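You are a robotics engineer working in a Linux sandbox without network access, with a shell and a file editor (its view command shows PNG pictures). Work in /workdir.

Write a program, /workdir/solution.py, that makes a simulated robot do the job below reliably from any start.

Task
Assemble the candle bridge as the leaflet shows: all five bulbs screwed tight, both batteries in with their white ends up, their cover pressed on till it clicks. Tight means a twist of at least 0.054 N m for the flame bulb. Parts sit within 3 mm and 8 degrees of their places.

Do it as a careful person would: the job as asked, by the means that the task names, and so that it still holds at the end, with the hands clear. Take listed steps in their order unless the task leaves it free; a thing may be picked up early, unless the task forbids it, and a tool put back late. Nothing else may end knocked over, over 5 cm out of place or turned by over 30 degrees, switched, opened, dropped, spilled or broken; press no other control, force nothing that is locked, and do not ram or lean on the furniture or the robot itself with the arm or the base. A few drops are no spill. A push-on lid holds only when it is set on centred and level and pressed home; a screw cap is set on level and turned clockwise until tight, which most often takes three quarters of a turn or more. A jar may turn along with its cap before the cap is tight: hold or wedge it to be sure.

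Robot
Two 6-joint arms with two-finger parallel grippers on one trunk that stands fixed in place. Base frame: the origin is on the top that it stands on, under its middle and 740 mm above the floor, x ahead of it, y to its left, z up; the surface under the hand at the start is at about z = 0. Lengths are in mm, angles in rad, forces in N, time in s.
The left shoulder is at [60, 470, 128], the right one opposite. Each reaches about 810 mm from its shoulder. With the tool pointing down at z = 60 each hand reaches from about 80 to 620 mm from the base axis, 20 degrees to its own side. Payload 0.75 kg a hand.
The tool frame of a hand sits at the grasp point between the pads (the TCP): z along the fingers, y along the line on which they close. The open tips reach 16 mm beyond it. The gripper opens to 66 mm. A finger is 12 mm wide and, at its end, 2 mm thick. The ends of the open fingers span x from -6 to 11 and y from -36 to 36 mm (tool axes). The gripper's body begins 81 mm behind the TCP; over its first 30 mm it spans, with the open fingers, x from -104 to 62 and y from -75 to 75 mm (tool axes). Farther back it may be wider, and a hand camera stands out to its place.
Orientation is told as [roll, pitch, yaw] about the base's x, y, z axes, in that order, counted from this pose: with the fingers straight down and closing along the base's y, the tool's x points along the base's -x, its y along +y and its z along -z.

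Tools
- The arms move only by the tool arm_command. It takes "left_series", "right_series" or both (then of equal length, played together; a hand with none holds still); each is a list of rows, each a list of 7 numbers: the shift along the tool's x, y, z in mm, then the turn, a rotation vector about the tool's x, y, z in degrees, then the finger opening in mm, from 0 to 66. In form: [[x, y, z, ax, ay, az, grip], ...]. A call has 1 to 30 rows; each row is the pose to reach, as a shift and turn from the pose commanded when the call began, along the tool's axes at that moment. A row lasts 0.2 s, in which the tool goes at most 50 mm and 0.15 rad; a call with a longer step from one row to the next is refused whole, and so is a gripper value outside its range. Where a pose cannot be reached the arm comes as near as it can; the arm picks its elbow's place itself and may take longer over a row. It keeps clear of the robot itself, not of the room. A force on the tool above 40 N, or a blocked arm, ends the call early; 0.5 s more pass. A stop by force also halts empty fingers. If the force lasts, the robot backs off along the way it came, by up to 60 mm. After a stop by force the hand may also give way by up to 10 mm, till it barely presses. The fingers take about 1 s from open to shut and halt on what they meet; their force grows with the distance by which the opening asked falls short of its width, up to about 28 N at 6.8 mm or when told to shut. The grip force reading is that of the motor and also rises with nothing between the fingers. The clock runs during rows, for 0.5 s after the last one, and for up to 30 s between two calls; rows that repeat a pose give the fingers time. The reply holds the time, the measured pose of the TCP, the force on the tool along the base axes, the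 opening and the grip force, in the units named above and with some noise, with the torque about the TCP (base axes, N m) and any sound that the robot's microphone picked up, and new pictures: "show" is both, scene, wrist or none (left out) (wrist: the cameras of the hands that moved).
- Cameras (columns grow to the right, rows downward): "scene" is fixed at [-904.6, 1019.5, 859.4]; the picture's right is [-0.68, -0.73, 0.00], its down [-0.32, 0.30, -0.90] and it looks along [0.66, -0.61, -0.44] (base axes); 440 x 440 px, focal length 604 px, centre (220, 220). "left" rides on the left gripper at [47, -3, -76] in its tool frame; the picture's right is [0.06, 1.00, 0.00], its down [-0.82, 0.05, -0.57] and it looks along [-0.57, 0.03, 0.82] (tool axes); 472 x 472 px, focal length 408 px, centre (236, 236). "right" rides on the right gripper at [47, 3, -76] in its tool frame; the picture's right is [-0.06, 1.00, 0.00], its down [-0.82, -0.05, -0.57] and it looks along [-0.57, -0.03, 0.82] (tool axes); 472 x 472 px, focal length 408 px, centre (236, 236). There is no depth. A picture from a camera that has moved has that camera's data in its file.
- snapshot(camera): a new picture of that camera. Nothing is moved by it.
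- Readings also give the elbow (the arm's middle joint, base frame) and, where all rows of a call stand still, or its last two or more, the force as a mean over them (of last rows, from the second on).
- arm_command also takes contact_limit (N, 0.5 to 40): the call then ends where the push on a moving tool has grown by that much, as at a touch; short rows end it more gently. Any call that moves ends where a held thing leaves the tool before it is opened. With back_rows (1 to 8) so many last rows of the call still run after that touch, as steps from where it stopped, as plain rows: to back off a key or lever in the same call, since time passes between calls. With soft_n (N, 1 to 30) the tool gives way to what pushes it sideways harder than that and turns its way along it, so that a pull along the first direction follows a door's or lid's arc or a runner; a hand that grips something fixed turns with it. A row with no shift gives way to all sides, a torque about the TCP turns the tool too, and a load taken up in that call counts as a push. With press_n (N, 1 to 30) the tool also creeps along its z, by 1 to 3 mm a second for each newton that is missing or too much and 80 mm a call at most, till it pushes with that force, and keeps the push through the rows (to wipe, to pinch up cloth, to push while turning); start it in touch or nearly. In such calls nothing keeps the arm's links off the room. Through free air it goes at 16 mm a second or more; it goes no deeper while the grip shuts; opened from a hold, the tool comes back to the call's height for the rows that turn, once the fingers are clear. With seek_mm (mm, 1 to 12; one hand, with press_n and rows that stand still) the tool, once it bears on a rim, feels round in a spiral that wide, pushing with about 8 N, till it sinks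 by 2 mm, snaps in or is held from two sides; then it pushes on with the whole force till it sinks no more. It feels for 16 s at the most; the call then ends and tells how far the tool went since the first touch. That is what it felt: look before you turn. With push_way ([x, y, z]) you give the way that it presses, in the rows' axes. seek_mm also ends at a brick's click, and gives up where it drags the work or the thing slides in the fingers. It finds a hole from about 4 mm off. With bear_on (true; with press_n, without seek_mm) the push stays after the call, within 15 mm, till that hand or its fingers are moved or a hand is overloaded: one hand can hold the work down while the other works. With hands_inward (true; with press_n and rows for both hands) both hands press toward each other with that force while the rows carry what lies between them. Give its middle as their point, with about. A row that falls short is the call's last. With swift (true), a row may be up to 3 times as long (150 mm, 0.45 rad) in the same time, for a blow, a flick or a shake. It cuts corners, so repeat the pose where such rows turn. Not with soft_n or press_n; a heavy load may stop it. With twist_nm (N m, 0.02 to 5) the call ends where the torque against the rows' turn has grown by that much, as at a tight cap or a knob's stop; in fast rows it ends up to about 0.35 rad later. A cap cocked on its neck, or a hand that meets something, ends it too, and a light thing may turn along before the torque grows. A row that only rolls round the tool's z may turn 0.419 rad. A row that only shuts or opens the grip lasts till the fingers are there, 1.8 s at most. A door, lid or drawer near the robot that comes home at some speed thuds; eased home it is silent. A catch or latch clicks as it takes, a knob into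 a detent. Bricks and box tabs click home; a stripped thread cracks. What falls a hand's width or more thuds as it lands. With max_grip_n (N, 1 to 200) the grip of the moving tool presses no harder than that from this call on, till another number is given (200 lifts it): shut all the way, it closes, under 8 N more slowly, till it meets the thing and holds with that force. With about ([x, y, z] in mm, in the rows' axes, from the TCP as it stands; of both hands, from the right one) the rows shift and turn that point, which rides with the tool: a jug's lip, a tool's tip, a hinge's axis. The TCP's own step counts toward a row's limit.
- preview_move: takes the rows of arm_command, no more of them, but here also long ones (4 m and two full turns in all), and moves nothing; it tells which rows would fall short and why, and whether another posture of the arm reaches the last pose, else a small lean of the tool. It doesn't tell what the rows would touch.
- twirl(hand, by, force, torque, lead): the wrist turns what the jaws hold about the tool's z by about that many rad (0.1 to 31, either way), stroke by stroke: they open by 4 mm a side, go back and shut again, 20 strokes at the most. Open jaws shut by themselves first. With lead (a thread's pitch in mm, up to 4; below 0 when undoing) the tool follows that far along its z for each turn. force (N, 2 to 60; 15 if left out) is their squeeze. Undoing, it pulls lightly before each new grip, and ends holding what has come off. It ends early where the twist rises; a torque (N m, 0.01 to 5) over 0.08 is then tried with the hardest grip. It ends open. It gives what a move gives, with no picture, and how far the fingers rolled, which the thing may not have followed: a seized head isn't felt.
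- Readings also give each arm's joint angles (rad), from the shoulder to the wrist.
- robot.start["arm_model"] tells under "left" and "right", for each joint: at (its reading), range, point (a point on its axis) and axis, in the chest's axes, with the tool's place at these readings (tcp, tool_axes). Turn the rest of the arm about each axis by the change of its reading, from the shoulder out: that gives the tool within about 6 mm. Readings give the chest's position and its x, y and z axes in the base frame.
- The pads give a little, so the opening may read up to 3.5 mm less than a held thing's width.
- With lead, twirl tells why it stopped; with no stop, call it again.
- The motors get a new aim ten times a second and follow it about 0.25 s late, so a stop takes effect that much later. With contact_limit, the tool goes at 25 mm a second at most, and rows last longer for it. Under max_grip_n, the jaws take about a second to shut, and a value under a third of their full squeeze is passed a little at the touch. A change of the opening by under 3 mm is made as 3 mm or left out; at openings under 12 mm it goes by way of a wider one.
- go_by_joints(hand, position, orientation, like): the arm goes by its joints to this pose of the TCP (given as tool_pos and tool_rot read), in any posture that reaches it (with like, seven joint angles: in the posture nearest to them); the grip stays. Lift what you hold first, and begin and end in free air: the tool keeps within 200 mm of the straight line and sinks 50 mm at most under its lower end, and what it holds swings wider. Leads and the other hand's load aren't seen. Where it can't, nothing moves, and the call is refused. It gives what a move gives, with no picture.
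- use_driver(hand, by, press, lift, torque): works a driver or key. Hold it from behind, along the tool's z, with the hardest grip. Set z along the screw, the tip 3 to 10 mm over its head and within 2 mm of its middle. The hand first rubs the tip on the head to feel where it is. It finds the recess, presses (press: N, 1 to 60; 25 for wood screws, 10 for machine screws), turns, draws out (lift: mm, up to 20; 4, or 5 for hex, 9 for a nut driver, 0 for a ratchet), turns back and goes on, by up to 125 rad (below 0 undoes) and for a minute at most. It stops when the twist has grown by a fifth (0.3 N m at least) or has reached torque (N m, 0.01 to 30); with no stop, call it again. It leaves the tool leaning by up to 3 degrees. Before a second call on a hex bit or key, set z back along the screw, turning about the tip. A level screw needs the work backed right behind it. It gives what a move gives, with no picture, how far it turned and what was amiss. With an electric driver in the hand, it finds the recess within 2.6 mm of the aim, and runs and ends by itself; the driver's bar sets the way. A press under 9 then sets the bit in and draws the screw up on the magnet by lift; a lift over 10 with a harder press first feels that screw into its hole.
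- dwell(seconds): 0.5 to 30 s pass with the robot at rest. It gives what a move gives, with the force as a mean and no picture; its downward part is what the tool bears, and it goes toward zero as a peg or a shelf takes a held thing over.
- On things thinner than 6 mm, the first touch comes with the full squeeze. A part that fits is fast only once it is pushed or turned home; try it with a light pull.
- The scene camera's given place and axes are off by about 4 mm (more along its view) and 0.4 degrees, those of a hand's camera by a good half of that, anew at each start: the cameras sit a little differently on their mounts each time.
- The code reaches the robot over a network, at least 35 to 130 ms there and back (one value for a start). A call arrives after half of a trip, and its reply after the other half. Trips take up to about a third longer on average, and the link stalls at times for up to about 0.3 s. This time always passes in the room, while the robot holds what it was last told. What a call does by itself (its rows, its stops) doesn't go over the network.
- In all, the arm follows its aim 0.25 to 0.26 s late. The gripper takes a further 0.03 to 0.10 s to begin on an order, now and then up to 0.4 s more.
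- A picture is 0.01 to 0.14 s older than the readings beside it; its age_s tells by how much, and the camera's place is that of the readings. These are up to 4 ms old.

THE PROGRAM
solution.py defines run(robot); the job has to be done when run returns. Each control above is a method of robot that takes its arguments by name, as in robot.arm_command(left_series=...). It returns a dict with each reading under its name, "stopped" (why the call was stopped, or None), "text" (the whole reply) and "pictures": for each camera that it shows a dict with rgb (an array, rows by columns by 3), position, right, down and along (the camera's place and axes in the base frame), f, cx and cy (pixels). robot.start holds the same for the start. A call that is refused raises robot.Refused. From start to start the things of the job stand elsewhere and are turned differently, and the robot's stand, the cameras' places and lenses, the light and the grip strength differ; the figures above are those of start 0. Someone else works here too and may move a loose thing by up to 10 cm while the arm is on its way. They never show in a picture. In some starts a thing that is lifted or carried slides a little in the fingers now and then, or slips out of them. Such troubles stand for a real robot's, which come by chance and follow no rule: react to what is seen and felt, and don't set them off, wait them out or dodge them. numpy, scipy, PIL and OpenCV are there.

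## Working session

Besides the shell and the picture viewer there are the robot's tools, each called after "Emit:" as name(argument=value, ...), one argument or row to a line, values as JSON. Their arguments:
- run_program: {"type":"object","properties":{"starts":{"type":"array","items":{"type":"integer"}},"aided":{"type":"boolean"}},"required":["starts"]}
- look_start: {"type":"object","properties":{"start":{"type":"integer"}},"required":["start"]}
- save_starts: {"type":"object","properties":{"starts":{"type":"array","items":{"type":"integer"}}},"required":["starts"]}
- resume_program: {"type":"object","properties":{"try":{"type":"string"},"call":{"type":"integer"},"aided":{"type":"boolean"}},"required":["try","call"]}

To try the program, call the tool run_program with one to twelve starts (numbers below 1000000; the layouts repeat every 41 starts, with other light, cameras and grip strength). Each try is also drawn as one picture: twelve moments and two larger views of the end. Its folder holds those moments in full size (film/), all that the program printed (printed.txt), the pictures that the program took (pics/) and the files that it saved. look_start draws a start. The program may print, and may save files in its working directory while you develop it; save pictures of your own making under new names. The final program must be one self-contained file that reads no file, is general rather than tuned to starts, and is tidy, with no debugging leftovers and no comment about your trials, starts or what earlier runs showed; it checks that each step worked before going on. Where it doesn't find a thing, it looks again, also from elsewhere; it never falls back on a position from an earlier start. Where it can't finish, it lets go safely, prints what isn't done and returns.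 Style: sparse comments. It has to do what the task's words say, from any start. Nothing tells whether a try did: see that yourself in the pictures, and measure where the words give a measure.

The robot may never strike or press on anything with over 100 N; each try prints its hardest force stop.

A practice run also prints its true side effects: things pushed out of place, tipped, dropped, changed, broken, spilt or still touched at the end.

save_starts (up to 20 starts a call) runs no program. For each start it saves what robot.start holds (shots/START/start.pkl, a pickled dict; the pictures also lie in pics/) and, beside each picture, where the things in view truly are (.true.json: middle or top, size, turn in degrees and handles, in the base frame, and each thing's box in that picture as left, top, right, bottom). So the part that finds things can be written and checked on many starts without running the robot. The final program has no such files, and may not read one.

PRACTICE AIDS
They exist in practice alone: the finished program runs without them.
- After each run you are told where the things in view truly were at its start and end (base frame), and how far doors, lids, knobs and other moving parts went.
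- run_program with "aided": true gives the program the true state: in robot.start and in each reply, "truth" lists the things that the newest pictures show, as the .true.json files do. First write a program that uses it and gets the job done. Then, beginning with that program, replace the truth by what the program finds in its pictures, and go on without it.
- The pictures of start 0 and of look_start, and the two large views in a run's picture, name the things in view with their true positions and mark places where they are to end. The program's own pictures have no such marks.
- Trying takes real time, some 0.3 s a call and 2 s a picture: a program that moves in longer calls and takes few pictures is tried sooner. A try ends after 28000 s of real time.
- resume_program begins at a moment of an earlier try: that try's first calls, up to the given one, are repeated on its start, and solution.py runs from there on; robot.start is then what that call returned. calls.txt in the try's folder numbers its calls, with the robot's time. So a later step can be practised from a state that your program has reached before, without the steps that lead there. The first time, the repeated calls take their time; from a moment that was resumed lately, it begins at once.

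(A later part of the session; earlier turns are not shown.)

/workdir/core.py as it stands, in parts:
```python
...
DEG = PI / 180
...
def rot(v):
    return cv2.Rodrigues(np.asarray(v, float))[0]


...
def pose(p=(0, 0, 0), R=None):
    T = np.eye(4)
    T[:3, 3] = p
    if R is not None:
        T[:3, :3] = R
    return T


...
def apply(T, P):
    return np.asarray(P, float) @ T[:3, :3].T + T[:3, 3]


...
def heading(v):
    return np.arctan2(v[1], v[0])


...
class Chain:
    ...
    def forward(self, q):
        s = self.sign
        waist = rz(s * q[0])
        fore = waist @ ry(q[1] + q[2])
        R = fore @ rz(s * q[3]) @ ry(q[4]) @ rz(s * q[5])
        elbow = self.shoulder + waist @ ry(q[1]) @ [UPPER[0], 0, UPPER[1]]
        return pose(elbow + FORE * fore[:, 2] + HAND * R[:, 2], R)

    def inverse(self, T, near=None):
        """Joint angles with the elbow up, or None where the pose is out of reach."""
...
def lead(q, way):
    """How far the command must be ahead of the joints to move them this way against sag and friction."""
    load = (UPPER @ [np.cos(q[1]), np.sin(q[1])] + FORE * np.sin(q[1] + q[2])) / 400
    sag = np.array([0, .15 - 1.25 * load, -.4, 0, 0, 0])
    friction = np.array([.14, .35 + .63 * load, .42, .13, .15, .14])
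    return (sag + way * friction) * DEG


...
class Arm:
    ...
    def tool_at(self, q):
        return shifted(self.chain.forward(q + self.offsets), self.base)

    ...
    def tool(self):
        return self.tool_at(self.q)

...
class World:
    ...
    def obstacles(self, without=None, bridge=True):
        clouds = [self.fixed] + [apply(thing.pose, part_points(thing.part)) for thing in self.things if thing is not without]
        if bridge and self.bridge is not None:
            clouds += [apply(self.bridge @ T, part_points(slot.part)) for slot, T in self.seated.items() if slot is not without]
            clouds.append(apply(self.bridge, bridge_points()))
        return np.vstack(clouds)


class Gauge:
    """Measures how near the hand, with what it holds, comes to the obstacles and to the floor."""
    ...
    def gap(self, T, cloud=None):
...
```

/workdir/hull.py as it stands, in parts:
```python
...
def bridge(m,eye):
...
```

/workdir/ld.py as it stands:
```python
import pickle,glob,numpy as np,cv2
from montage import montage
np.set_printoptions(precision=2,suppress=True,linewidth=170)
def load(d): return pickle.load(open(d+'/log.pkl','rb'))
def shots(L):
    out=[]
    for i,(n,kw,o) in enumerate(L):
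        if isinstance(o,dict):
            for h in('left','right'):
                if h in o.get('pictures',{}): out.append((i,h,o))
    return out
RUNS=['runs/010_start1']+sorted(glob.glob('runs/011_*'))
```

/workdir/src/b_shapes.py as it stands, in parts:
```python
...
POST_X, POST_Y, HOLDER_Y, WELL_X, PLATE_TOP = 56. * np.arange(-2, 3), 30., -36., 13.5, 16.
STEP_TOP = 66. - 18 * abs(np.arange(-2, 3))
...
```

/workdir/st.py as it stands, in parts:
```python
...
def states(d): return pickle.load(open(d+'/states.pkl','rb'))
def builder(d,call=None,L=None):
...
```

```bash
cd /workdir && python3 rep.py 046 | grep -v " load \| down \| at \[" | cut -c1-170 | head -50; ls runs/046_start444; sed -n 1,175p runs/046_start444/dbg.txt | cut -c1-170 | tail -n 110
```

```text
== runs/046_start443 slots 18 real 1327.61 cpu 117.17 things 18
  175 [7 collar] TROUBLE the collar has to be taken another way pick
== runs/046_start444 slots 5 real 1171.82 cpu 234.75 things 18
  99 [3 collar] STALLED
  112 [3 collar] bridge 0.47 720 [ 3.95 -1.62 -1. -0.25 -0.45 0.16]
  121 [4 collar] bridge 0.05 312 [0.07 2.02 0.53 0.19 0.51 1.03]
  123 [4 collar] TROUBLE the bridge is not where it was refit_bridge
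  124 [4 collar] TROUBLE the bridge was not found find_bridge
  125 [4 collar] TROUBLE the bridge was not found find_bridge
  126 [4 collar] HEARD thud
  127 [4 collar] STOP left stopped in row 8 (left hand): the held thing left the tool; the commanded pose is now the measured one None [ 3.8 -2.5 3.5]
  128 [4 collar] TROUBLE stopped in row 8 (left hand): the held thing left the tool; the commanded pose is now the measured one follow
  129 [4 collar] HEARD thud
  130 [4 collar] TROUBLE the bridge was not found find_bridge
  131 [4 collar] TROUBLE the bridge was not found find_bridge
  132 [4 collar] TROUBLE the bridge was not found find_bridge
  133 [4 collar] TROUBLE the bridge was not found find_bridge
  134 [4 collar] TROUBLE the bridge was not found find_bridge
  135 [4 collar] TROUBLE the bridge was not found find_bridge
  136 [4 collar] TROUBLE the bridge was not found find_bridge
  137 [4 collar] TROUBLE the bridge was not found find_bridge
  138 [4 collar] TROUBLE the bridge was not found find_bridge
  139 [4 collar] TROUBLE the bridge was not found find_bridge
  140 [4 collar] TROUBLE the bridge was not found find_bridge
  141 [4 collar] TROUBLE the bridge was not found find_bridge
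  142 [4 collar] TROUBLE the bridge was not found find_bridge
  143 [4 collar] TROUBLE the bridge was not found find_bridge
  144 [4 collar] TROUBLE the bridge was not found find_bridge
  145 [4 collar] TROUBLE the bridge was not found find_bridge
== runs/046_start445 slots 18 real 1463.35 cpu 135.4 things 18
  107 [4 collar] gone collar [432.4 369.53 13.24] 0.2
  108 [4 collar] new collar [426.79 398.59 13.03] 1.0 0.88
  111 [4 collar] TROUBLE the collar is not where it was pick
  123 [4 collar] STALLED
  172 [6 collar] STALLED
  212 [8 sleeve] gone sleeve [435.54 303.55 29.7 ] 0.29
  215 [8 sleeve] TROUBLE the sleeve is not where it was pick
  217 [8 sleeve] new sleeve [431.13 300.43 31.79] 1.0 0.93
  280 [11 sleeve] TROUBLE the sleeve is not where it was pick
  282 [11 sleeve] new sleeve [315.99 482.03 31.94] 1.0 0.96
  340 [13 bulb] STOP right stopped in row 1 (right hand): the held thing left the tool; the commanded pose is now the measured one None [ 8. 12.9 4.7]
  341 [13 bulb] TROUBLE stopped in row 1 (right hand): the held thing left the tool; the commanded pose is now the measured one roll
== runs/046_start446 slots 18 real 1359.45 cpu 108.27 things 18
  309 [13 bulb] STALLED
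== runs/046_start448 slots 18 real 1329.12 cpu 118.51 things 18
  202 [8 sleeve] STALLED
== runs/046_start449 slots 18 real 1309.74 cpu 115.84 things 18
  132 [5 collar] gone collar [406.39 435.85 13.65] 0.0
  133 [5 collar] new collar [425.53 474.07 6.63] 1.0 0.9
  136 [5 collar] TROUBLE the collar is not where it was pick
calls.txt
dbg.txt
film
film.png
log.pkl
peek_01_bridge.png
peek_02_bridge.png
pics
printed.txt
solution.py
states.pkl
    down -4.5 [ 0.82 -0.36 -0.69  0.41 -0.32 -0.17] [2.4 2.4 6.1]
    down -8 [-0.19  0.54 -1.1   0.31 -0.08 -0.28] [1.2 3.2 5. ]
    load 0.72 68 [-0.24 -0.41 -1.35  1.79 -3.15  0.07]
    lower [ 0.56 -0.36 10.3  -0.06 -0.25 -0.24] [1.6 1.7 5.5]
    lower [ 0.63  0.26 -0.67  0.23 -0.09 -0.26] [1.  1.1 6.1]
    bridge 0.87 558 [ 0.1   0.07  0.05  0.09 -0.09 -0.09]
    seen battery 0.96 44 2548 0.85 [-0.01  0.08 -0.46 -0.2  -0.09 -0.01]
CHECKPOINT 60
SLOT 1 battery
  pick battery right [ 278.83 -237.62   34.02] up 1.00 lean 0 cost 2.39 score 0.95 76 [ 0.04 -0.32 -0.34  0.31  0.19  0.52]
    at [-0.46 -0.33 -1.68  0.22 -0.14  0.2 ] [1.9 2.2 6. ]
    grip 13.3 19.2
    load 0.89 68 [ 0.55 -0.26  0.97  0.7   0.28  0.03]
    bridge 0.85 303 [-0.18  0.47 -0.41  0.03  0.13  0.  ]
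    load 0.86 68 [-0.02 -0.01  0.05  0.05  0.04  0.02]
    bridge 0.83 280 [ 0.15 -0.08  0.23 -0.05  0.01  0.04]
    down 10 [-0.02  0.05  0.89  0.01  0.19 -0.33]
    down 5 [-0.1   0.09 -0.04  0.14  0.11  0.  ]
    down -4.5 [ 0.24  0.4  -0.49  0.17  0.09  0.1 ] [0.8 1.5 5.3]
    down -8 [0.29 0.2  0.55 0.25 0.06 0.02] [1.9 2.4 5.5]
    load 0.78 65 [-0.08  0.01 -0.88  0.04 -2.    0.02]
    lower [ 0.11 -0.52 13.78  0.22 -0.01  0.03] [1.6 1.8 5.9]
    lower [ 0.37 -0.46  3.23  0.22 -0.    0.01] [1.2 0.6 5.4]
    lower [ 0.29 -0.71 -2.87  0.22 -0.01 -0.  ] [-0.7 -0.6  5.6]
    bridge 0.76 393 [-0.27  0.03  0.3   0.17 -0.    0.02]
    seen battery 0.83 46 2624 0.80 [ 0.01 -0.16 -0.43  0.28  0.07 -0.  ]
CHECKPOINT 80
SLOT 2 cover
  pick cover right [ 398.11 -488.64   22.93] up 1.00 lean 0 cost 2.9 score 0.86 159 [ 0.41  0.02  0.16  0.    0.03 -0.06]
    at [-0.7  -0.84  0.15 -0.1  -0.33  0.12] [2.6 0.3 6.7]
    grip 54.2 26.1
    load 0.88 173 [ 0.32 -0.08 -0.39 -0.21 -0.84 -0.09]
    bridge 0.87 531 [ 0.39 -0.45 -0.22 -0.1   0.01  0.13]
    load 0.92 173 [-0.01  0.01  0.07  0.14  0.3   0.06]
    bridge 0.92 694 [ 0.01  0.31  0.15  0.06 -0.01 -0.06]
    down 10 [ 0.    0.06  0.45 -0.06 -0.12  0.2 ]
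    down 5 [-0.02  0.04  0.04  0.11 -0.25 -0.19]
    down -4.5 [ 0.19 -0.28 -1.05  0.34 -0.48  0.09] [2.1 1.6 5. ]
    down -8 [ 0.89  1.45  0.2   0.61 -0.55 -0.04] [-0.2  0.9  2.9]
    load 0.80 172 [-0.18 -0.02  2.01 -0.06  0.59  0.11]
    press 5 0.3 [ 0.14 -0.41  8.64  0.3  -0.05 -0.06] [0.6 3.3 4.9]
    press 7 0.6 [-0.3  -0.8   3.78 -0.08 -0.02  0.35] [0.9 2.1 3.7]
    press 7 0.9 [-0.07 -0.68  3.44  0.07 -0.3   0.54] [1.2 1.3 9.7]
    press 8 1.2 [ 0.26 -0.5   3.34  0.11 -0.41  0.68] [ 0.6  1.5 10.4]
HEARD snap
    bridge 0.84 906 [-0.79 -2.49 -0.3  -0.11 -0.02  0.36]
    seen cover 0.68 183 22460 0.99 [-0.01  0.03  0.24 -0.93 -0.4  -1.64]
CHECKPOINT 104
SLOT 3 collar
  pick collar left [478.98 381.58  12.28] up 0.92 lean -10 cost 7.01 score 0.76 215 [ 0.13  0.16  0.69  0.51 -0.02  1.8 ]
    at [-0.03 -0.39  0.63  0.05 -0.44 -0.11] [3.5 0.5 6.3]
    grip 38.1 18.7
    load 0.76 343 [ 0.31  0.04  0.08 -0.75  1.47 -0.03]
    bridge 0.77 317 [-0.08  0.33 -0.66  0.03 -0.29 -0.09]
    load 0.78 343 [-0.05  0.02  0.08 -0.05 -0.08 -0.14]
    bridge 0.66 316 [ 0.41 -0.53  0.36 -0.04  0.14  0.05]
    down 10 [-0.08  1.03  0.31  0.29 -0.07  0.18]
    down 5 [ 0.56 -0.24 -0.84 -0.11 -0.19  0.16]
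    down -4.5 [ 1.4  -1.23  2.88 -0.51 -0.45  0.21] [  2.7 -21.3   8.5]
    down -8 [ 0.14  0.04  2.16 -0.3  -0.22  0.12] [  2.  -22.4   8.5]
    down -12 [ 0.14 -0.01  5.91 -0.79 -0.25 -0.  ] [  1.4 -18.7  11.1]
    load 0.80 313 [-0.39  0.01 -0.16 -0.24 19.34  0.48]
    STALLED
    load 0.79 314 [ 0.04 -0.03 -0.05  0.24 -0.99  0.35]
    bridge 0.74 247 [-1.1   0.45  0.58  0.14  0.07 -0.27]
    down 10 [ 0.19 -1.96  1.65 -0.48 -0.09 -0.13]
    down 5 [ 0.75  1.34 -0.01  0.64 -0.03  0.51]
    down -4.5 [-0.4   0.34  1.    0.2   0.17  0.06] [ 0.2 -3.3  5.3]
    down -8 [ 0.11  0.34 -1.35  0.11  0.06  0.21] [-0.2 -4.2  5.6]
    load 0.78 314 [ 0.03  0.03 -0.1   0.03 -0.02  0.21]
    lower [-0.09  0.16 41.19 -0.18  0.02  0.09] [-0.2 -2.8  6.7]
    lower [-0.11  0.58 31.47 -0.32  0.03  0.02] [-0.1 -3.8  6.3]
    lower [-0.37  0.47 22.02 -0.34  0.02 -0.06] [-0.2 -4.3  5.9]
    lower [-0.31  0.6  12.03 -0.28  0.07 -0.18] [-0.9 -3.   6.4]
    lower [-0.13  0.31  1.03 -0.03  0.12  0.17] [ 0.1 -1.2  5.4]
    bridge 0.47 720 [ 3.95 -1.62 -1.   -0.25 -0.45  0.16]
      peek peek_01_bridge.png
    seen collar 0.45 205 10788 0.78 [-0.77  0.31  0.23  0.66  1.56  0.11]
CHECKPOINT 135
SLOT 4 collar
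  pick collar left [117.31 213.02   7.17] up 1.00 lean 30 cost 7.53 score 0.96 157 [ 0.14 -0.12 -0.47  0.2   0.07  2.08]
    at [ 1.09 -3.66  2.39 -1.38 -0.3  -0.09] [ 2.6 -8.8 19.8]
    grip 37.4 17.0
    load 0.86 324 [-0.22 -0.01 -0.93 -0.07 -5.6  -0.04]
    bridge 0.05 312 [0.07 2.02 0.53 0.19 0.51 1.03]
      peek peek_02_bridge.png
TROUBLE the bridge is not where it was refit_bridge
TROUBLE the bridge was not found find_bridge
TROUBLE the bridge was not found find_bridge
HEARD thud
STOP left stopped in row 8 (left hand): the held thing left the tool; the commanded pose is now the measured one None [ 3.8 -2.5  3.5]
TROUBLE stopped in row 8 (left hand): the held thing left the tool; the commanded pose is now the measured one follow
HEARD thud
TROUBLE the bridge was not found find_bridge
TROUBLE the bridge was not found find_bridge
TROUBLE the bridge was not found find_bridge
TROUBLE the bridge was not found find_bridge
TROUBLE the bridge was not found find_bridge
TROUBLE the bridge was not found find_bridge
TROUBLE the bridge was not found find_bridge
TROUBLE the bridge was not found find_bridge
TROUBLE the bridge was not found find_bridge
TROUBLE the bridge was not found find_bridge
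TROUBLE the bridge was not found find_bridge
TROUBLE the bridge was not found find_bridge
TROUBLE the bridge was not found find_bridge
TROUBLE the bridge was not found find_bridge
TROUBLE the bridge was not found find_bridge
TROUBLE the bridge was not found find_bridge
real 1171.82 cpu 234.75
```

View /workdir/runs/046_start444/film.png

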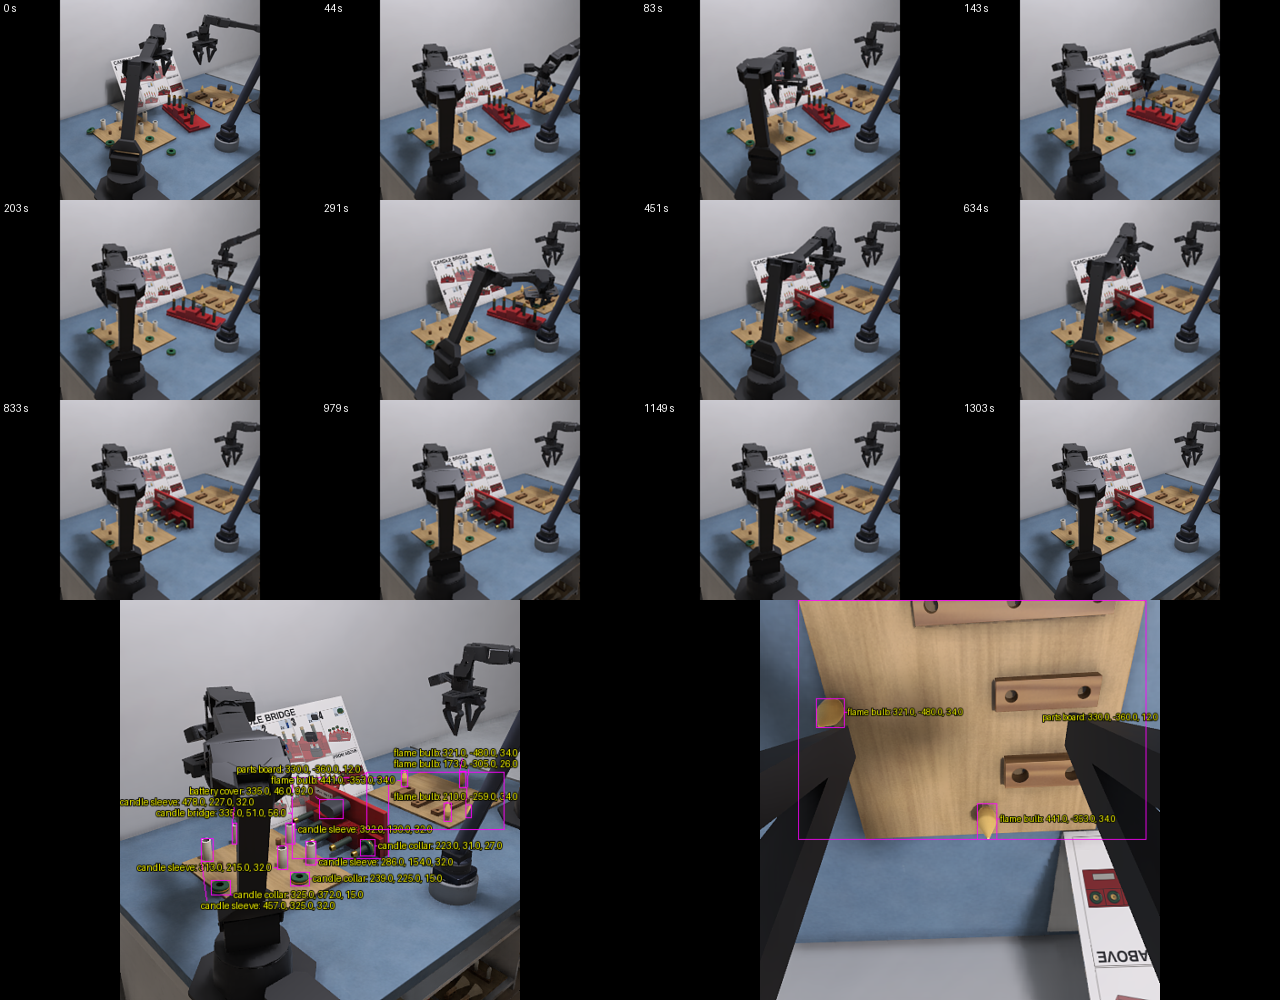

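```bash
cd /workdir && sed -n 20,45p runs/046_start444/dbg.txt | cut -c1-170; cat > t63.py <<'E'
from st import *
import sys
d=sys.argv[1]; a,b=int(sys.argv[2]),int(sys.argv[3]); side=sys.argv[4]
L=load(d)
for i in range(a,b+1):
    n,kw,o=L[i]
    if not isinstance(o,dict): print(i,n,o); continue
    rows=kw.get('left_series') or kw.get('right_series')
    print(i,'t%.0f'%o['clock'],'L' if 'left_series' in kw else 'R',len(rows),'g%.0f'%rows[-1][6],np.round(o[side+'_tool_pos']),np.round(np.array(o[side+'_tool_rot'])/DEG),o[side+'_force'],o[side+'_grip_width'],list(o.get('pictures',{})),o.get('heard',''),o['stopped'] or '')
E
python3 t63.py runs/046_start444 118 152 left; ls runs/046_start444/pics | sed -n 1,200p | tr '\n' ' ' | cut -c1-1500
```

```text
CHECKPOINT 31
SLOT 0 battery
haul right [295.3  -48.34] -14.83 -> [252.76 -83.98] 15.0 height 6.0 11.35 2.13
    bridge 0.84 789 [-0.16 -0.09  0.09  0.04  0.02  0.03]
    bridge 0.81 788 [ 0.17 -0.13  0.24 -0.05 -0.04 -0.04]
    grip 51.7
    carried [ 1.99 -1.1  -5.52 -0.01  0.   -0.02] 51.7
    bridge 0.87 807 [ 1.5  -1.69  0.16 -0.03 -0.01 -1.07]
  pick battery right [ 457.99 -232.86   33.96] up 1.00 lean 0 cost 2.3 score 0.93 76 [ 0.12  0.06 -0.72  0.16  0.26 -0.87]
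    at [-1.51  0.87  0.37  0.47 -0.1   0.2 ] [0.2 0.7 4.6]
    grip 12.7 19.4
    load 0.86 71 [ 0.07 -0.29 -0.52  0.9  -0.21 -0.1 ]
    bridge 0.93 453 [ 0.01 -0.54 -0.02 -0.09 -0.01 -0.08]
    load 0.91 73 [ 0.2   0.07 -0.52  0.1   0.03 -0.07]
    bridge 0.92 433 [ 0.08 -0.07  0.25 -0.05  0.01  0.03]
    down 10 [ 0.35  0.21 -0.24  0.02 -0.06 -0.21]
    down 5 [-1.05  0.94  0.5   0.41  0.04  0.24]
    down -4.5 [ 0.82 -0.36 -0.69  0.41 -0.32 -0.17] [2.4 2.4 6.1]
    down -8 [-0.19  0.54 -1.1   0.31 -0.08 -0.28] [1.2 3.2 5. ]
    load 0.72 68 [-0.24 -0.41 -1.35  1.79 -3.15  0.07]
    lower [ 0.56 -0.36 10.3  -0.06 -0.25 -0.24] [1.6 1.7 5.5]
    lower [ 0.63  0.26 -0.67  0.23 -0.09 -0.26] [1.  1.1 6.1]
    bridge 0.87 558 [ 0.1   0.07  0.05  0.09 -0.09 -0.09]
    seen battery 0.96 44 2548 0.85 [-0.01  0.08 -0.46 -0.2  -0.09 -0.01]
CHECKPOINT 60
SLOT 1 battery
118 t282 L 5 g0 [138. -84. 105.] [ -1. -11. -31.] [2.0, -22.4, 8.5] 38.1 []  
119 t283 L 5 g0 [138. -84. 104.] [ -1. -11. -31.] [1.4, -18.7, 11.1] 38.1 []  
120 t284 L 1 g0 [138. -84. 104.] [ -1. -11. -31.] [0.5, -17.5, 9.3] 38.1 ['left']  
121 t287 L 8 g0 [137. -85. 129.] [ -1. -11. -31.] [-0.8, 6.2, -8.6] 38.1 []  
122 t289 L 9 g0 [134. -81. 124.] [ -1. -30. -30.] [0.2, -24.8, 0.3] 38.1 ['left']  
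123 t291 L 4 g0 [134. -82. 121.] [ -1. -29. -30.] [0.0, 19.5, -3.2] 38.1 []  
124 t293 L 5 g0 [135. -79. 114.] [  0. -29. -30.] [0.0, 14.8, -0.7] 38.1 []  
125 t294 L 6 g0 [134. -80. 106.] [ -1. -29. -30.] [0.2, -3.3, 5.3] 38.1 []  
126 t296 L 4 g0 [134. -80. 100.] [ -1. -29. -30.] [-0.2, -4.2, 5.6] 38.1 []  
127 t297 L 1 g0 [135. -80.  99.] [ -1. -29. -30.] [-0.2, -5.3, 5.3] 38.1 ['left']  
128 t299 L 5 g0 [134. -80.  88.] [ -1. -29. -30.] [-0.2, -2.8, 6.7] 38.1 []  
129 t300 L 4 g0 [134. -80.  79.] [ -1. -29. -30.] [-0.1, -3.8, 6.3] 38.1 []  
130 t302 L 5 g0 [134. -80.  69.] [ -1. -29. -30.] [-0.2, -4.3, 5.9] 38.1 []  
131 t303 L 5 g0 [134. -80.  59.] [ -1. -29. -30.] [-0.9, -3.0, 6.4] 38.1 []  
132 t305 L 5 g0 [135. -80.  48.] [ -1. -29. -30.] [0.1, -1.2, 5.4] 38.1 []  
133 t306 L 1 g0 [135. -80.  48.] [ -1. -29. -30.] [0.3, 0.0, -0.3] 38.1 []  
134 t308 L 1 g46 [135. -80.  48.] [ -1. -29. -30.] [-0.5, 3.3, -0.1] 46.1 []  
135 t310 L 8 g46 [134. -81.  82.] [ -1. -29. -30.] [0.7, -2.1, -7.6] 46.1 ['left']  
136 t318 L 17 g66 [130. 179.  67.] [ -1.  30. -72.] [5.5, -16.2, -1.2] 66.0 ['left']  
137 t320 L 6 g53 [122. 194.  42.] [ -2.  31. -69.] [-0.2, -1.6, 6.3] 52.6 []  
138 t321 L 4 g53 [121. 201.  30.] [ -1.  31. -69.] [-0.1, -2.9, 6.5] 52.6 []  
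139 t322 L 5 g53 [119. 203.  25.] [ -1.  31. -69.] [1.6, -2.5, 5.6] 52.6 []  
140 t324 L 5 g53 [120. 202.  23.] [ -1.  30. -69.] [1.6, -5.9, 17.1] 52.6 []  
141 t326 L 4 g53 [120. 202.  22.] [ -1.  30. -69.] [3.6, -8.4, 17.3] 52.6 []  
142 t327 L 4 g53 [120. 202.  21.] [ -1.  30. -69.] [2.6, -8.8, 19.8] 52.6 []  
143 t328 L 1 g0 [120. 202.  21.] [ -1.  30. -69.] [2.9, -9.5, 19.2] 37.4 []  
144 t330 L 7 g0 [118. 208.  39.] [ -1.  32. -69.] [0.8, 1.1, -10.6] 37.4 []  
145 t336 L 25 g0 [357. -17. 139.] [ 1. 27. 74.] [-16.3, 19.1, -4.2] 37.4 ['left']  
146 t341 L 14 g0 [359. -15. 226.] [ 1. 27. 74.] [-18.0, 22.4, -12.0] 37.4 []  
147 t344 L 14 g0 [271. 369. 232.] [-0.  1. -1.] [11.0, -7.2, 4.0] 37.4 []  
148 t347 R 12 g62 [270. 370. 231.] [-0.  1. -1.] [9.5, -4.8, 3.5] 37.4 ['right']  
149 t352 R 11 g62 [270. 370. 231.] [-0.  1. -1.] [8.0, -4.9, 1.9] 37.4 []  
150 t355 L 13 g0 [192.  60. 265.] [ -1.   1. -72.] [-6.0, 19.4, -12.0] 37.4 ['left']  
151 t358 L 12 g0 [266. 369. 232.] [-0.  1. -1.] [10.2, -6.7, 6.3] 37.4 []  
152 t362 R 19 g62 [266. 369. 231.] [-0.  1. -1.] [7.4, -5.0, 3.8] 37.4 ['right']  
000_left.json 000_left.png 000_right.json 000_right.png 000_scene.json 000_scene.png 002_left.json 002_left.png 004_left.json 004_left.png 005_left.json 005_left.png 007_left.json 007_left.png 008_left.json 008_left.png 010_left.json 010_left.png 011_left.json 011_left.png 014_right.json 014_right.png 016_right.json 016_right.png 017_right.json 017_right.png 019_right.json 019_right.png 020_right.json 020_right.png 022_right.json 022_right.png 023_right.json 023_right.png 025_right.json 025_right.png 026_right.json 026_right.png 028_right.json 028_right.png 029_right.json 029_right.png 030_right.json 030_right.png 032_right.json 032_right.png 033_right.json 033_right.png 036_left.json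 036_left.png 037_left.json 037_left.png 039_left.json 039_left.png 040_left.json 040_left.png 041_left.json 041_left.png 043_left.json 043_left.png 044_left.json 044_left.png 047_right.json 047_right.png 048_right.json 048_right.png 057_right.json 057_right.png 058_right.json 058_right.png 067_right.json 067_right.png 068_right.json 068_right.png 074_right.json 074_right.png 080_right.json 080_right.png 081_right.json 081_right.png 089_right.json 089_right.png 091_right.json 091_right.png 096_right.json 096_right.png 103_right.json 103_right.png 104_right.json 104_right.png 114_right.json 114_right.png 115_right.json 115_right.png 120_right.json 120_right.png 131_right.json 131_right.png 133_left.json 133_left.png 141_left.json 141_left.png 142_left.json 142_left.png 149_left.json 149_left.png 1
```

```bash
cd /workdir && cat montage.py; cat > t64.py <<'E'
from st import *
import sys
d=sys.argv[1]; L=load(d); ims=[]
for a in sys.argv[2:]:
    i=int(a); o=L[i][2]; p=list(o['pictures'].values())[0]; im=np.ascontiguousarray(np.asarray(p['rgb'])[:,:,::-1]); cv2.putText(im,a,(5,25),0,.8,(0,255,255),2); ims.append(im)
while len(ims)%3: ims.append(ims[0]*0)
cv2.imwrite('v.png',np.vstack([np.hstack(ims[k:k+3]) for k in range(0,len(ims),3)]))
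E
python3 t64.py runs/046_start444 120 122 127 135 136 145; ls runs/046_start444/film
```

```text
import sys, cv2, numpy as np
def montage(paths,out,cols=4,scale=1.0,labels=None):
    ims=[]
    for i,p in enumerate(paths):
        im=cv2.imread(p) if isinstance(p,str) else p.copy()
        im=cv2.resize(im,None,fx=scale,fy=scale,interpolation=cv2.INTER_CUBIC if scale>1 else cv2.INTER_AREA)
        if labels: cv2.putText(im,str(labels[i]),(4,16),0,0.55,(0,255,255),2)
        ims.append(im)
    h=max(i.shape[0] for i in ims); w=max(i.shape[1] for i in ims)
    rows=(len(ims)+cols-1)//cols
    M=np.zeros((rows*h,cols*w,3),np.uint8)
    for k,im in enumerate(ims):
        M[k//cols*h:k//cols*h+im.shape[0],k%cols*w:k%cols*w+im.shape[1]]=im
    cv2.imwrite(out,M)
if __name__=='__main__':
    import os
    montage(sys.argv[4:],sys.argv[1],int(sys.argv[2]),float(sys.argv[3]),[os.path.basename(p)[:-4] for p in sys.argv[4:]])
00_0s.png
01_44s.png
02_83s.png
03_143s.png
04_203s.png
05_291s.png
06_451s.png
07_634s.png
08_833s.png
09_979s.png
10_1149s.png
11_1303s.png
```

View /workdir/v.png

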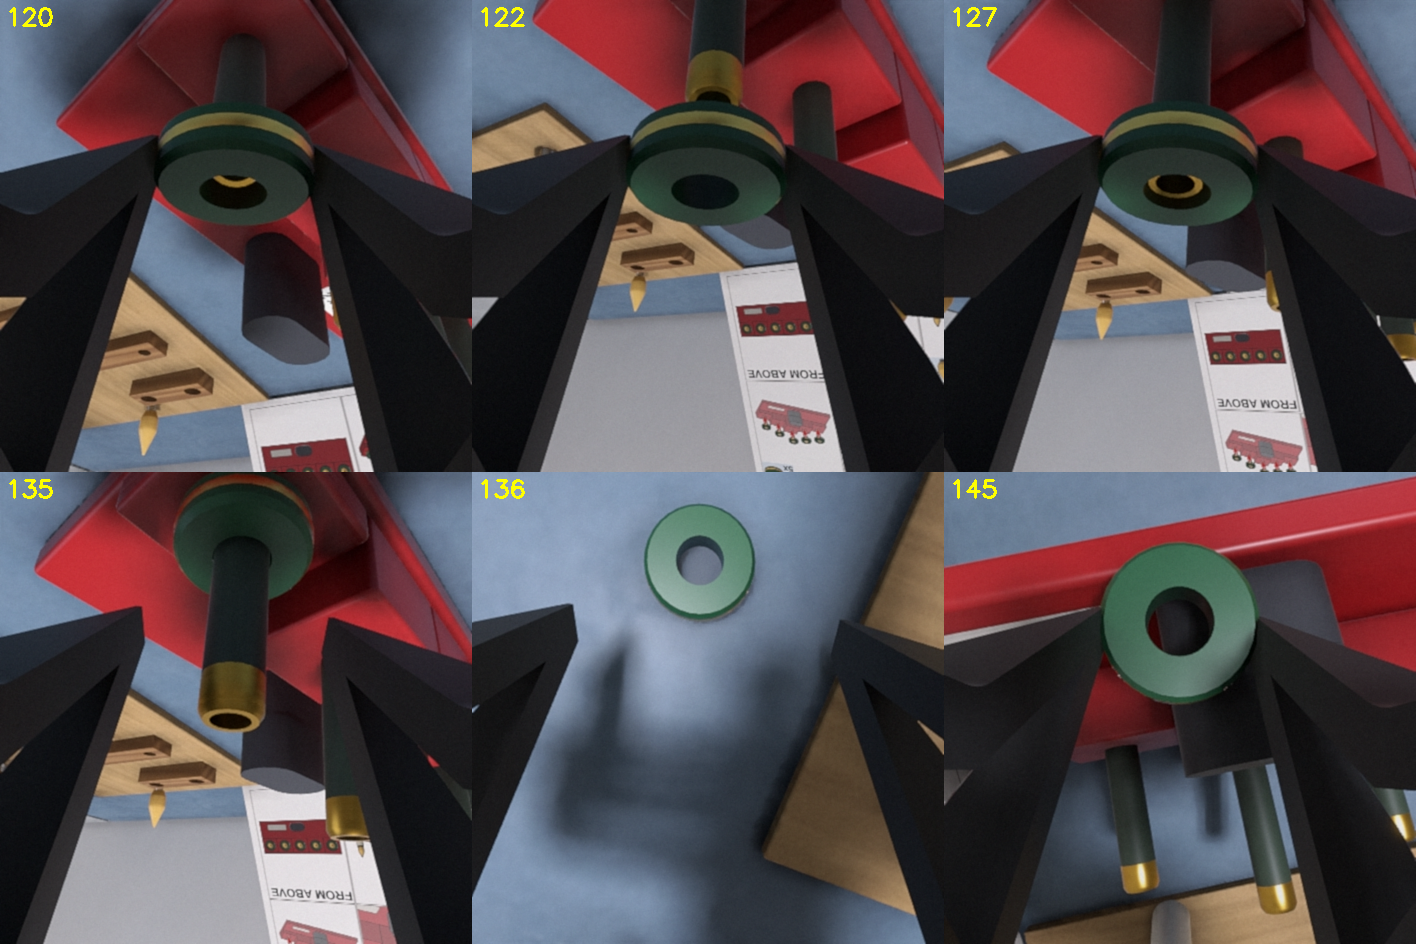

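```bash
cd /workdir && cat > t65.py <<'E'
from st import *
d='runs/046_start444'; L=load(d); S=states(d); s=builder(d,135,L); w=s.world; arm=s.arms[0]
print(w.bridge[:3,3],heading(w.bridge[:,0])/DEG, S[104]['bridge'][:3,3], heading(S[104]['bridge'][:,0])/DEG)
np.set_printoptions(precision=1,suppress=True,linewidth=170)
print('posts',apply(w.bridge,np.c_[POST_X,np.full(5,POST_Y),STEP_TOP]))
rows=L[136][1]['left_series']; start=arm.chain.forward(arm.command)
print('tool',arm.tool[:3,3])
g=Gauge(w,w.obstacles(),66); g2=Gauge(w,w.obstacles(),46)
w.bridge=S[104]['bridge']; h=Gauge(w,w.obstacles(),66); h2=Gauge(w,w.obstacles(),46)
q=arm.command
for r in rows:
    T=start@pose(r[:3],rot(np.array(r[3:6])*DEG)); q=arm.chain.inverse(T,q); qq=q-lead(q,0); P=arm.tool_at(qq)
    print(P[:3,3],P[:3,2].round(2),r[6],'gap66 %.1f gap46 %.1f | old bridge %.1f %.1f'%(g.gap(P),g2.gap(P),h.gap(P),h2.gap(P)),(qq/DEG))
E
python3 t65.py; cat src/b_shapes.py | sed -n 55,148p
```

```text
[256.95 -89.78  -0.54] 14.130461083118972 [253.77 -88.4    0.19] 14.272906184661048
posts [[140.8 -87.9  28.4]
 [194.9 -74.2  46.9]
 [249.  -60.5  65.3]
 [303.5 -46.8  47.7]
 [358.  -33.2  30.2]]
tool [133.1 -84.   83. ]
[134.2 -84.3  74.2] [ 0.4 -0.3 -0.9] 66.0 gap66 -37.8 gap46 -37.8 | old bridge -37.8 -37.8 [ 90.8  34.3  74.  -28.6  60.1  72.6]
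[ 136.4 -102.2   75. ] [ 0.4 -0.3 -0.9] 66.0 gap66 -32.8 gap46 -32.8 | old bridge -32.8 -32.8 [ 90.6  38.   67.3 -27.9  62.7  70.8]
[ 141.2 -137.7   73.9] [ 0.4 -0.3 -0.9] 66.0 gap66 -14.3 gap46 -14.3 | old bridge -14.3 -14.3 [ 90.   46.8  51.3 -26.2  68.9  66.5]
[ 148.2 -139.7   67.1] [ 0.4 -0.2 -0.9] 66.0 gap66 -3.4 gap46 -3.4 | old bridge -3.4 -3.4 [ 88.9  50.5  44.7 -23.6  73.7  60.7]
[ 155.1 -114.1   80.4] [ 0.4 -0.1 -0.9] 66.0 gap66 0.9 gap46 4.0 | old bridge -0.3 4.0 [ 87.4  45.8  49.9 -20.7  76.1  54.5]
[160.3 -88.1  73.6] [ 0.3 -0.1 -0.9] 66.0 gap66 2.0 gap46 2.0 | old bridge -0.1 -0.4 [ 85.9  43.6  54.3 -17.8  78.6  48.3]
[163.6 -61.2  68.3] [ 0.3  0.  -1. ] 66.0 gap66 -5.2 gap46 -8.0 | old bridge -5.6 -8.4 [ 84.4  41.4  58.7 -14.9  81.   42.1]
[165.1 -33.8  64.6] [ 0.2  0.1 -1. ] 66.0 gap66 -1.2 gap46 -0.7 | old bridge -3.9 -2.5 [ 82.9  39.2  63.  -12.   83.5  35.9]
[164.8  -6.1  62.4] [ 0.1  0.2 -1. ] 66.0 gap66 6.8 gap46 6.8 | old bridge 6.8 6.8 [81.4 37.  67.4 -9.1 85.9 29.8]
[162.9  21.7  61.8] [ 0.1  0.3 -1. ] 66.0 gap66 2.0 gap46 2.0 | old bridge 1.3 1.3 [79.9 34.8 71.7 -6.2 88.3 23.6]
[159.4  49.2  62.7] [ 0.   0.3 -0.9] 66.0 gap66 -1.8 gap46 -1.8 | old bridge -3.2 -3.2 [78.4 32.7 76.  -3.3 90.7 17.5]
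[154.5  76.3  65.1] [-0.1  0.4 -0.9] 66.0 gap66 10.3 gap46 10.3 | old bridge 7.9 7.9 [76.9 30.5 80.3 -0.5 93.1 11.4]
[148.3 102.6  68.9] [-0.1  0.4 -0.9] 66.0 gap66 29.8 gap46 29.8 | old bridge 27.8 27.8 [75.4 28.4 84.6  2.3 95.5  5.3]
[140.6 133.7  70.4] [-0.2  0.5 -0.9] 66.0 gap66 40.0 gap46 40.0 | old bridge 40.0 40.0 [74.8 23.6 92.8  3.3 93.5  3. ]
[132.  169.   69.1] [-0.2  0.5 -0.9] 66.0 gap66 40.0 gap46 40.0 | old bridge 40.0 40.0 [ 74.7  17.8 102.5   3.3  89.7   2.7]
[130.3 179.8  68.3] [-0.2  0.5 -0.9] 66.0 gap66 40.0 gap46 40.0 | old bridge 40.0 40.0 [ 74.7  16.1 105.3   3.   88.6   2.6]
[130.3 179.8  68.3] [-0.2  0.5 -0.9] 66.0 gap66 40.0 gap46 40.0 | old bridge 40.0 40.0 [ 74.7  16.1 105.3   3.   88.6   2.6]
              [ring(8.35, z) for z in (-6.5, 6.5)], [ring(17.95, z) for z in (-6.5, 6.5)])
SLEEVE = Part('sleeve', 'white', [(lathe([(11.05, -24), (11.05, 24)]), 'white')], [ring(8.27, z) for z in (-24, 24)])
BULB = Part('bulb', 'yellow', [(lathe([(3.5, -25.3), (4.5, -23.8), (4.5, -16.5)]), 'metal'),
                               (lathe([(6.8, -16.5), (9.15, -10.2), (9.4, 2.5), (1, 25.4)]), 'yellow')])
PARTS = BATTERY, COVER, COLLAR, SLEEVE, BULB  #DEV

POST_X, POST_Y, HOLDER_Y, WELL_X, PLATE_TOP = 56. * np.arange(-2, 3), 30., -36., 13.5, 16.
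STEP_TOP = 66. - 18 * abs(np.arange(-2, 3))
POST_TOP = STEP_TOP + 62
PLATE = [(block((-140, 140), (-60, 60), (2, 16)), 'red'), (box((40, 110), (-46, -26), [16.1]), 'white')]
HOLDER = [(stadium(27, 14.5, (16, 42), HOLDER_Y), 'dark'), (stadium(24.35, 11.65, (42, 50), HOLDER_Y), 'dark')]
WELLS = [(ring(7.5, 50, s * WELL_X, HOLDER_Y), 'hole') for s in (-1, 1)]
STEPS = [(block((x - 27.8, x + 27.8), (4, 56), (16, z)), 'red') for x, z in zip(POST_X, STEP_TOP)]


def post(k, low):
    x, top = POST_X[k], POST_TOP[k]
    stem = [(lathe([(7.7, low), (7.7, top - 11)], x, POST_Y), 'post')] * int(low < top - 11)
    return stem + [(lathe([(7.8, max(low, top - 11)), (7.8, max(low, top - 2.2)), (6.5, top)], x, POST_Y), 'brass'),
                   (ring(4.8, top, x, POST_Y), 'hole')]


class Slot:
    """A part's place on the bridge: its pose there, and how far above that it first meets the bridge."""

    def __init__(self, part, at, entry, column=None):
        self.part, self.pose, self.entry, self.column = part, pose(at), entry, column


OUTSIDE_IN = 0, 4, 1, 3, 2
SLOTS = ([Slot(BATTERY, (s * WELL_X, HOLDER_Y, 43), 32) for s in (-1, 1)] + [Slot(COVER, (0, HOLDER_Y, 56.2), 27)]
         + [Slot(COLLAR, (POST_X[k], POST_Y, STEP_TOP[k] + 6.5), 62, k) for k in OUTSIDE_IN]
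         + [Slot(SLEEVE, (POST_X[k], POST_Y, STEP_TOP[k] + 37), 49, k) for k in OUTSIDE_IN]
         + [Slot(BULB, (POST_X[k], POST_Y, POST_TOP[k] + 16.5), 8.8, k) for k in OUTSIDE_IN])


def bridge_body(eye, seated=()):
    """The bridge with the parts that sit on it, given as {slot: pose}."""
    def solids(slot, above):
        body = moved(seated[slot], slot.part.solids)
        return [(np.maximum(P, [-999, -999, above]), colour) for P, colour in body if P[:, 2].max() > above]

    columns = []
    for k in np.argsort(-abs(POST_X - eye[0])):
        low, here = STEP_TOP[k], [slot for slot in SLOTS if slot.column == k and slot in seated]
        columns.append(STEPS[k])
        for slot in here:
            if slot.part is not BULB:
                columns += solids(slot, 0)
                low = min(seated[slot][2, 3] + slot.part.half, POST_TOP[k] - .5)
        columns += post(k, low) + [s for slot in here if slot.part is BULB for s in solids(slot, POST_TOP[k])]
    holder = HOLDER + WELLS
    for slot in sorted((slot for slot in seated if slot.column is None), key=lambda s: (s.part is COVER, -abs(s.pose[0, 3] - eye[0]))):
        holder = holder + solids(slot, 50 * (slot.part is BATTERY))
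    return PLATE + (columns + holder if eye[1] < 0 else holder + columns)


TABLE_DEPTH, BOARD_X, BOARD_Y, BOARD_TOP = 800., 149.5, 129.7, 8.
SLAB = (box((-BOARD_X, BOARD_X), (-BOARD_Y, BOARD_Y), (0, BOARD_TOP)), 'wood')
PEGS = [(lathe([(6.6, 8), (6.6, 22)], x, y), 'rack') for x, y in ((70, 75), (70, 20), (70, -35), (70, -90), (-10, 65))]
RACKS = [(box(*sides), 'rack') for sides in (((51, 79), (26, 104), (8, 24)), ((-23, 3), (17, 103), (8, 20)),
                                             ((-93, -67), (-43, 103), (8, 20)))]
LEAFLET = [(np.vstack([box((0, 193), (-210.5, 210.5), [0]), box((168, 193), (-210.5, 210.5), [265])]), 'white')]
TRUNK = [(lathe([(52, 0), (52, 60), (40, 330)]), 'dark')] + [
    (lathe([(r, 0), (r, z)], 60, y), 'dark') for y in (-470, 470) for r, z in ((102, 14), (68, 190))] + [
    (box((-135, 0), (y - 62, y + 62), (0, 62)), 'dark') for y in (-470, 470)]
KEEP_OUT = [(lathe([(94, 0), (94, 45), (81, 92), (47, 126)], 60, y), 'dark') for y in (-470, 470)]

TIP, PAD_X = 15.4, 3.
FINGER = np.vstack([box((-1.3, 8.7), (0, 1.65), [TIP]), box((-23.3, 20.7), (6.05, 29.5), [-46])])
KNUCKLE = box((-25, 24), (6.05, 42), (-46, -81))
PALM = [box((-104, 62), (-75, 75), (-81, -235)), box((30, 68), (-24, 24), (-64, -81))]


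def pair(points, width):
    return [(points + [0, width / 2, 0]) * [1, s, 1] for s in (-1, 1)]


def fingers_body(width):
    return [(P, 'finger') for P in pair(FINGER, width)]


def surface(body, spacing):
    """Points spread over the outside of a body."""
    points = []
    for P, _ in body:
        for corners in P[ConvexHull(P, qhull_options='QJ').simplices]:
            n = int(norm(corners - np.roll(corners, 1, 0)).max() / spacing) + 1
            a, b = np.nonzero(np.tri(n + 1))
            points.append(np.c_[n - a, a - b, b] @ corners / n)
    points = np.vstack(points)
    return points[np.unique(np.round(points / spacing), axis=0, return_index=True)[1]]
```

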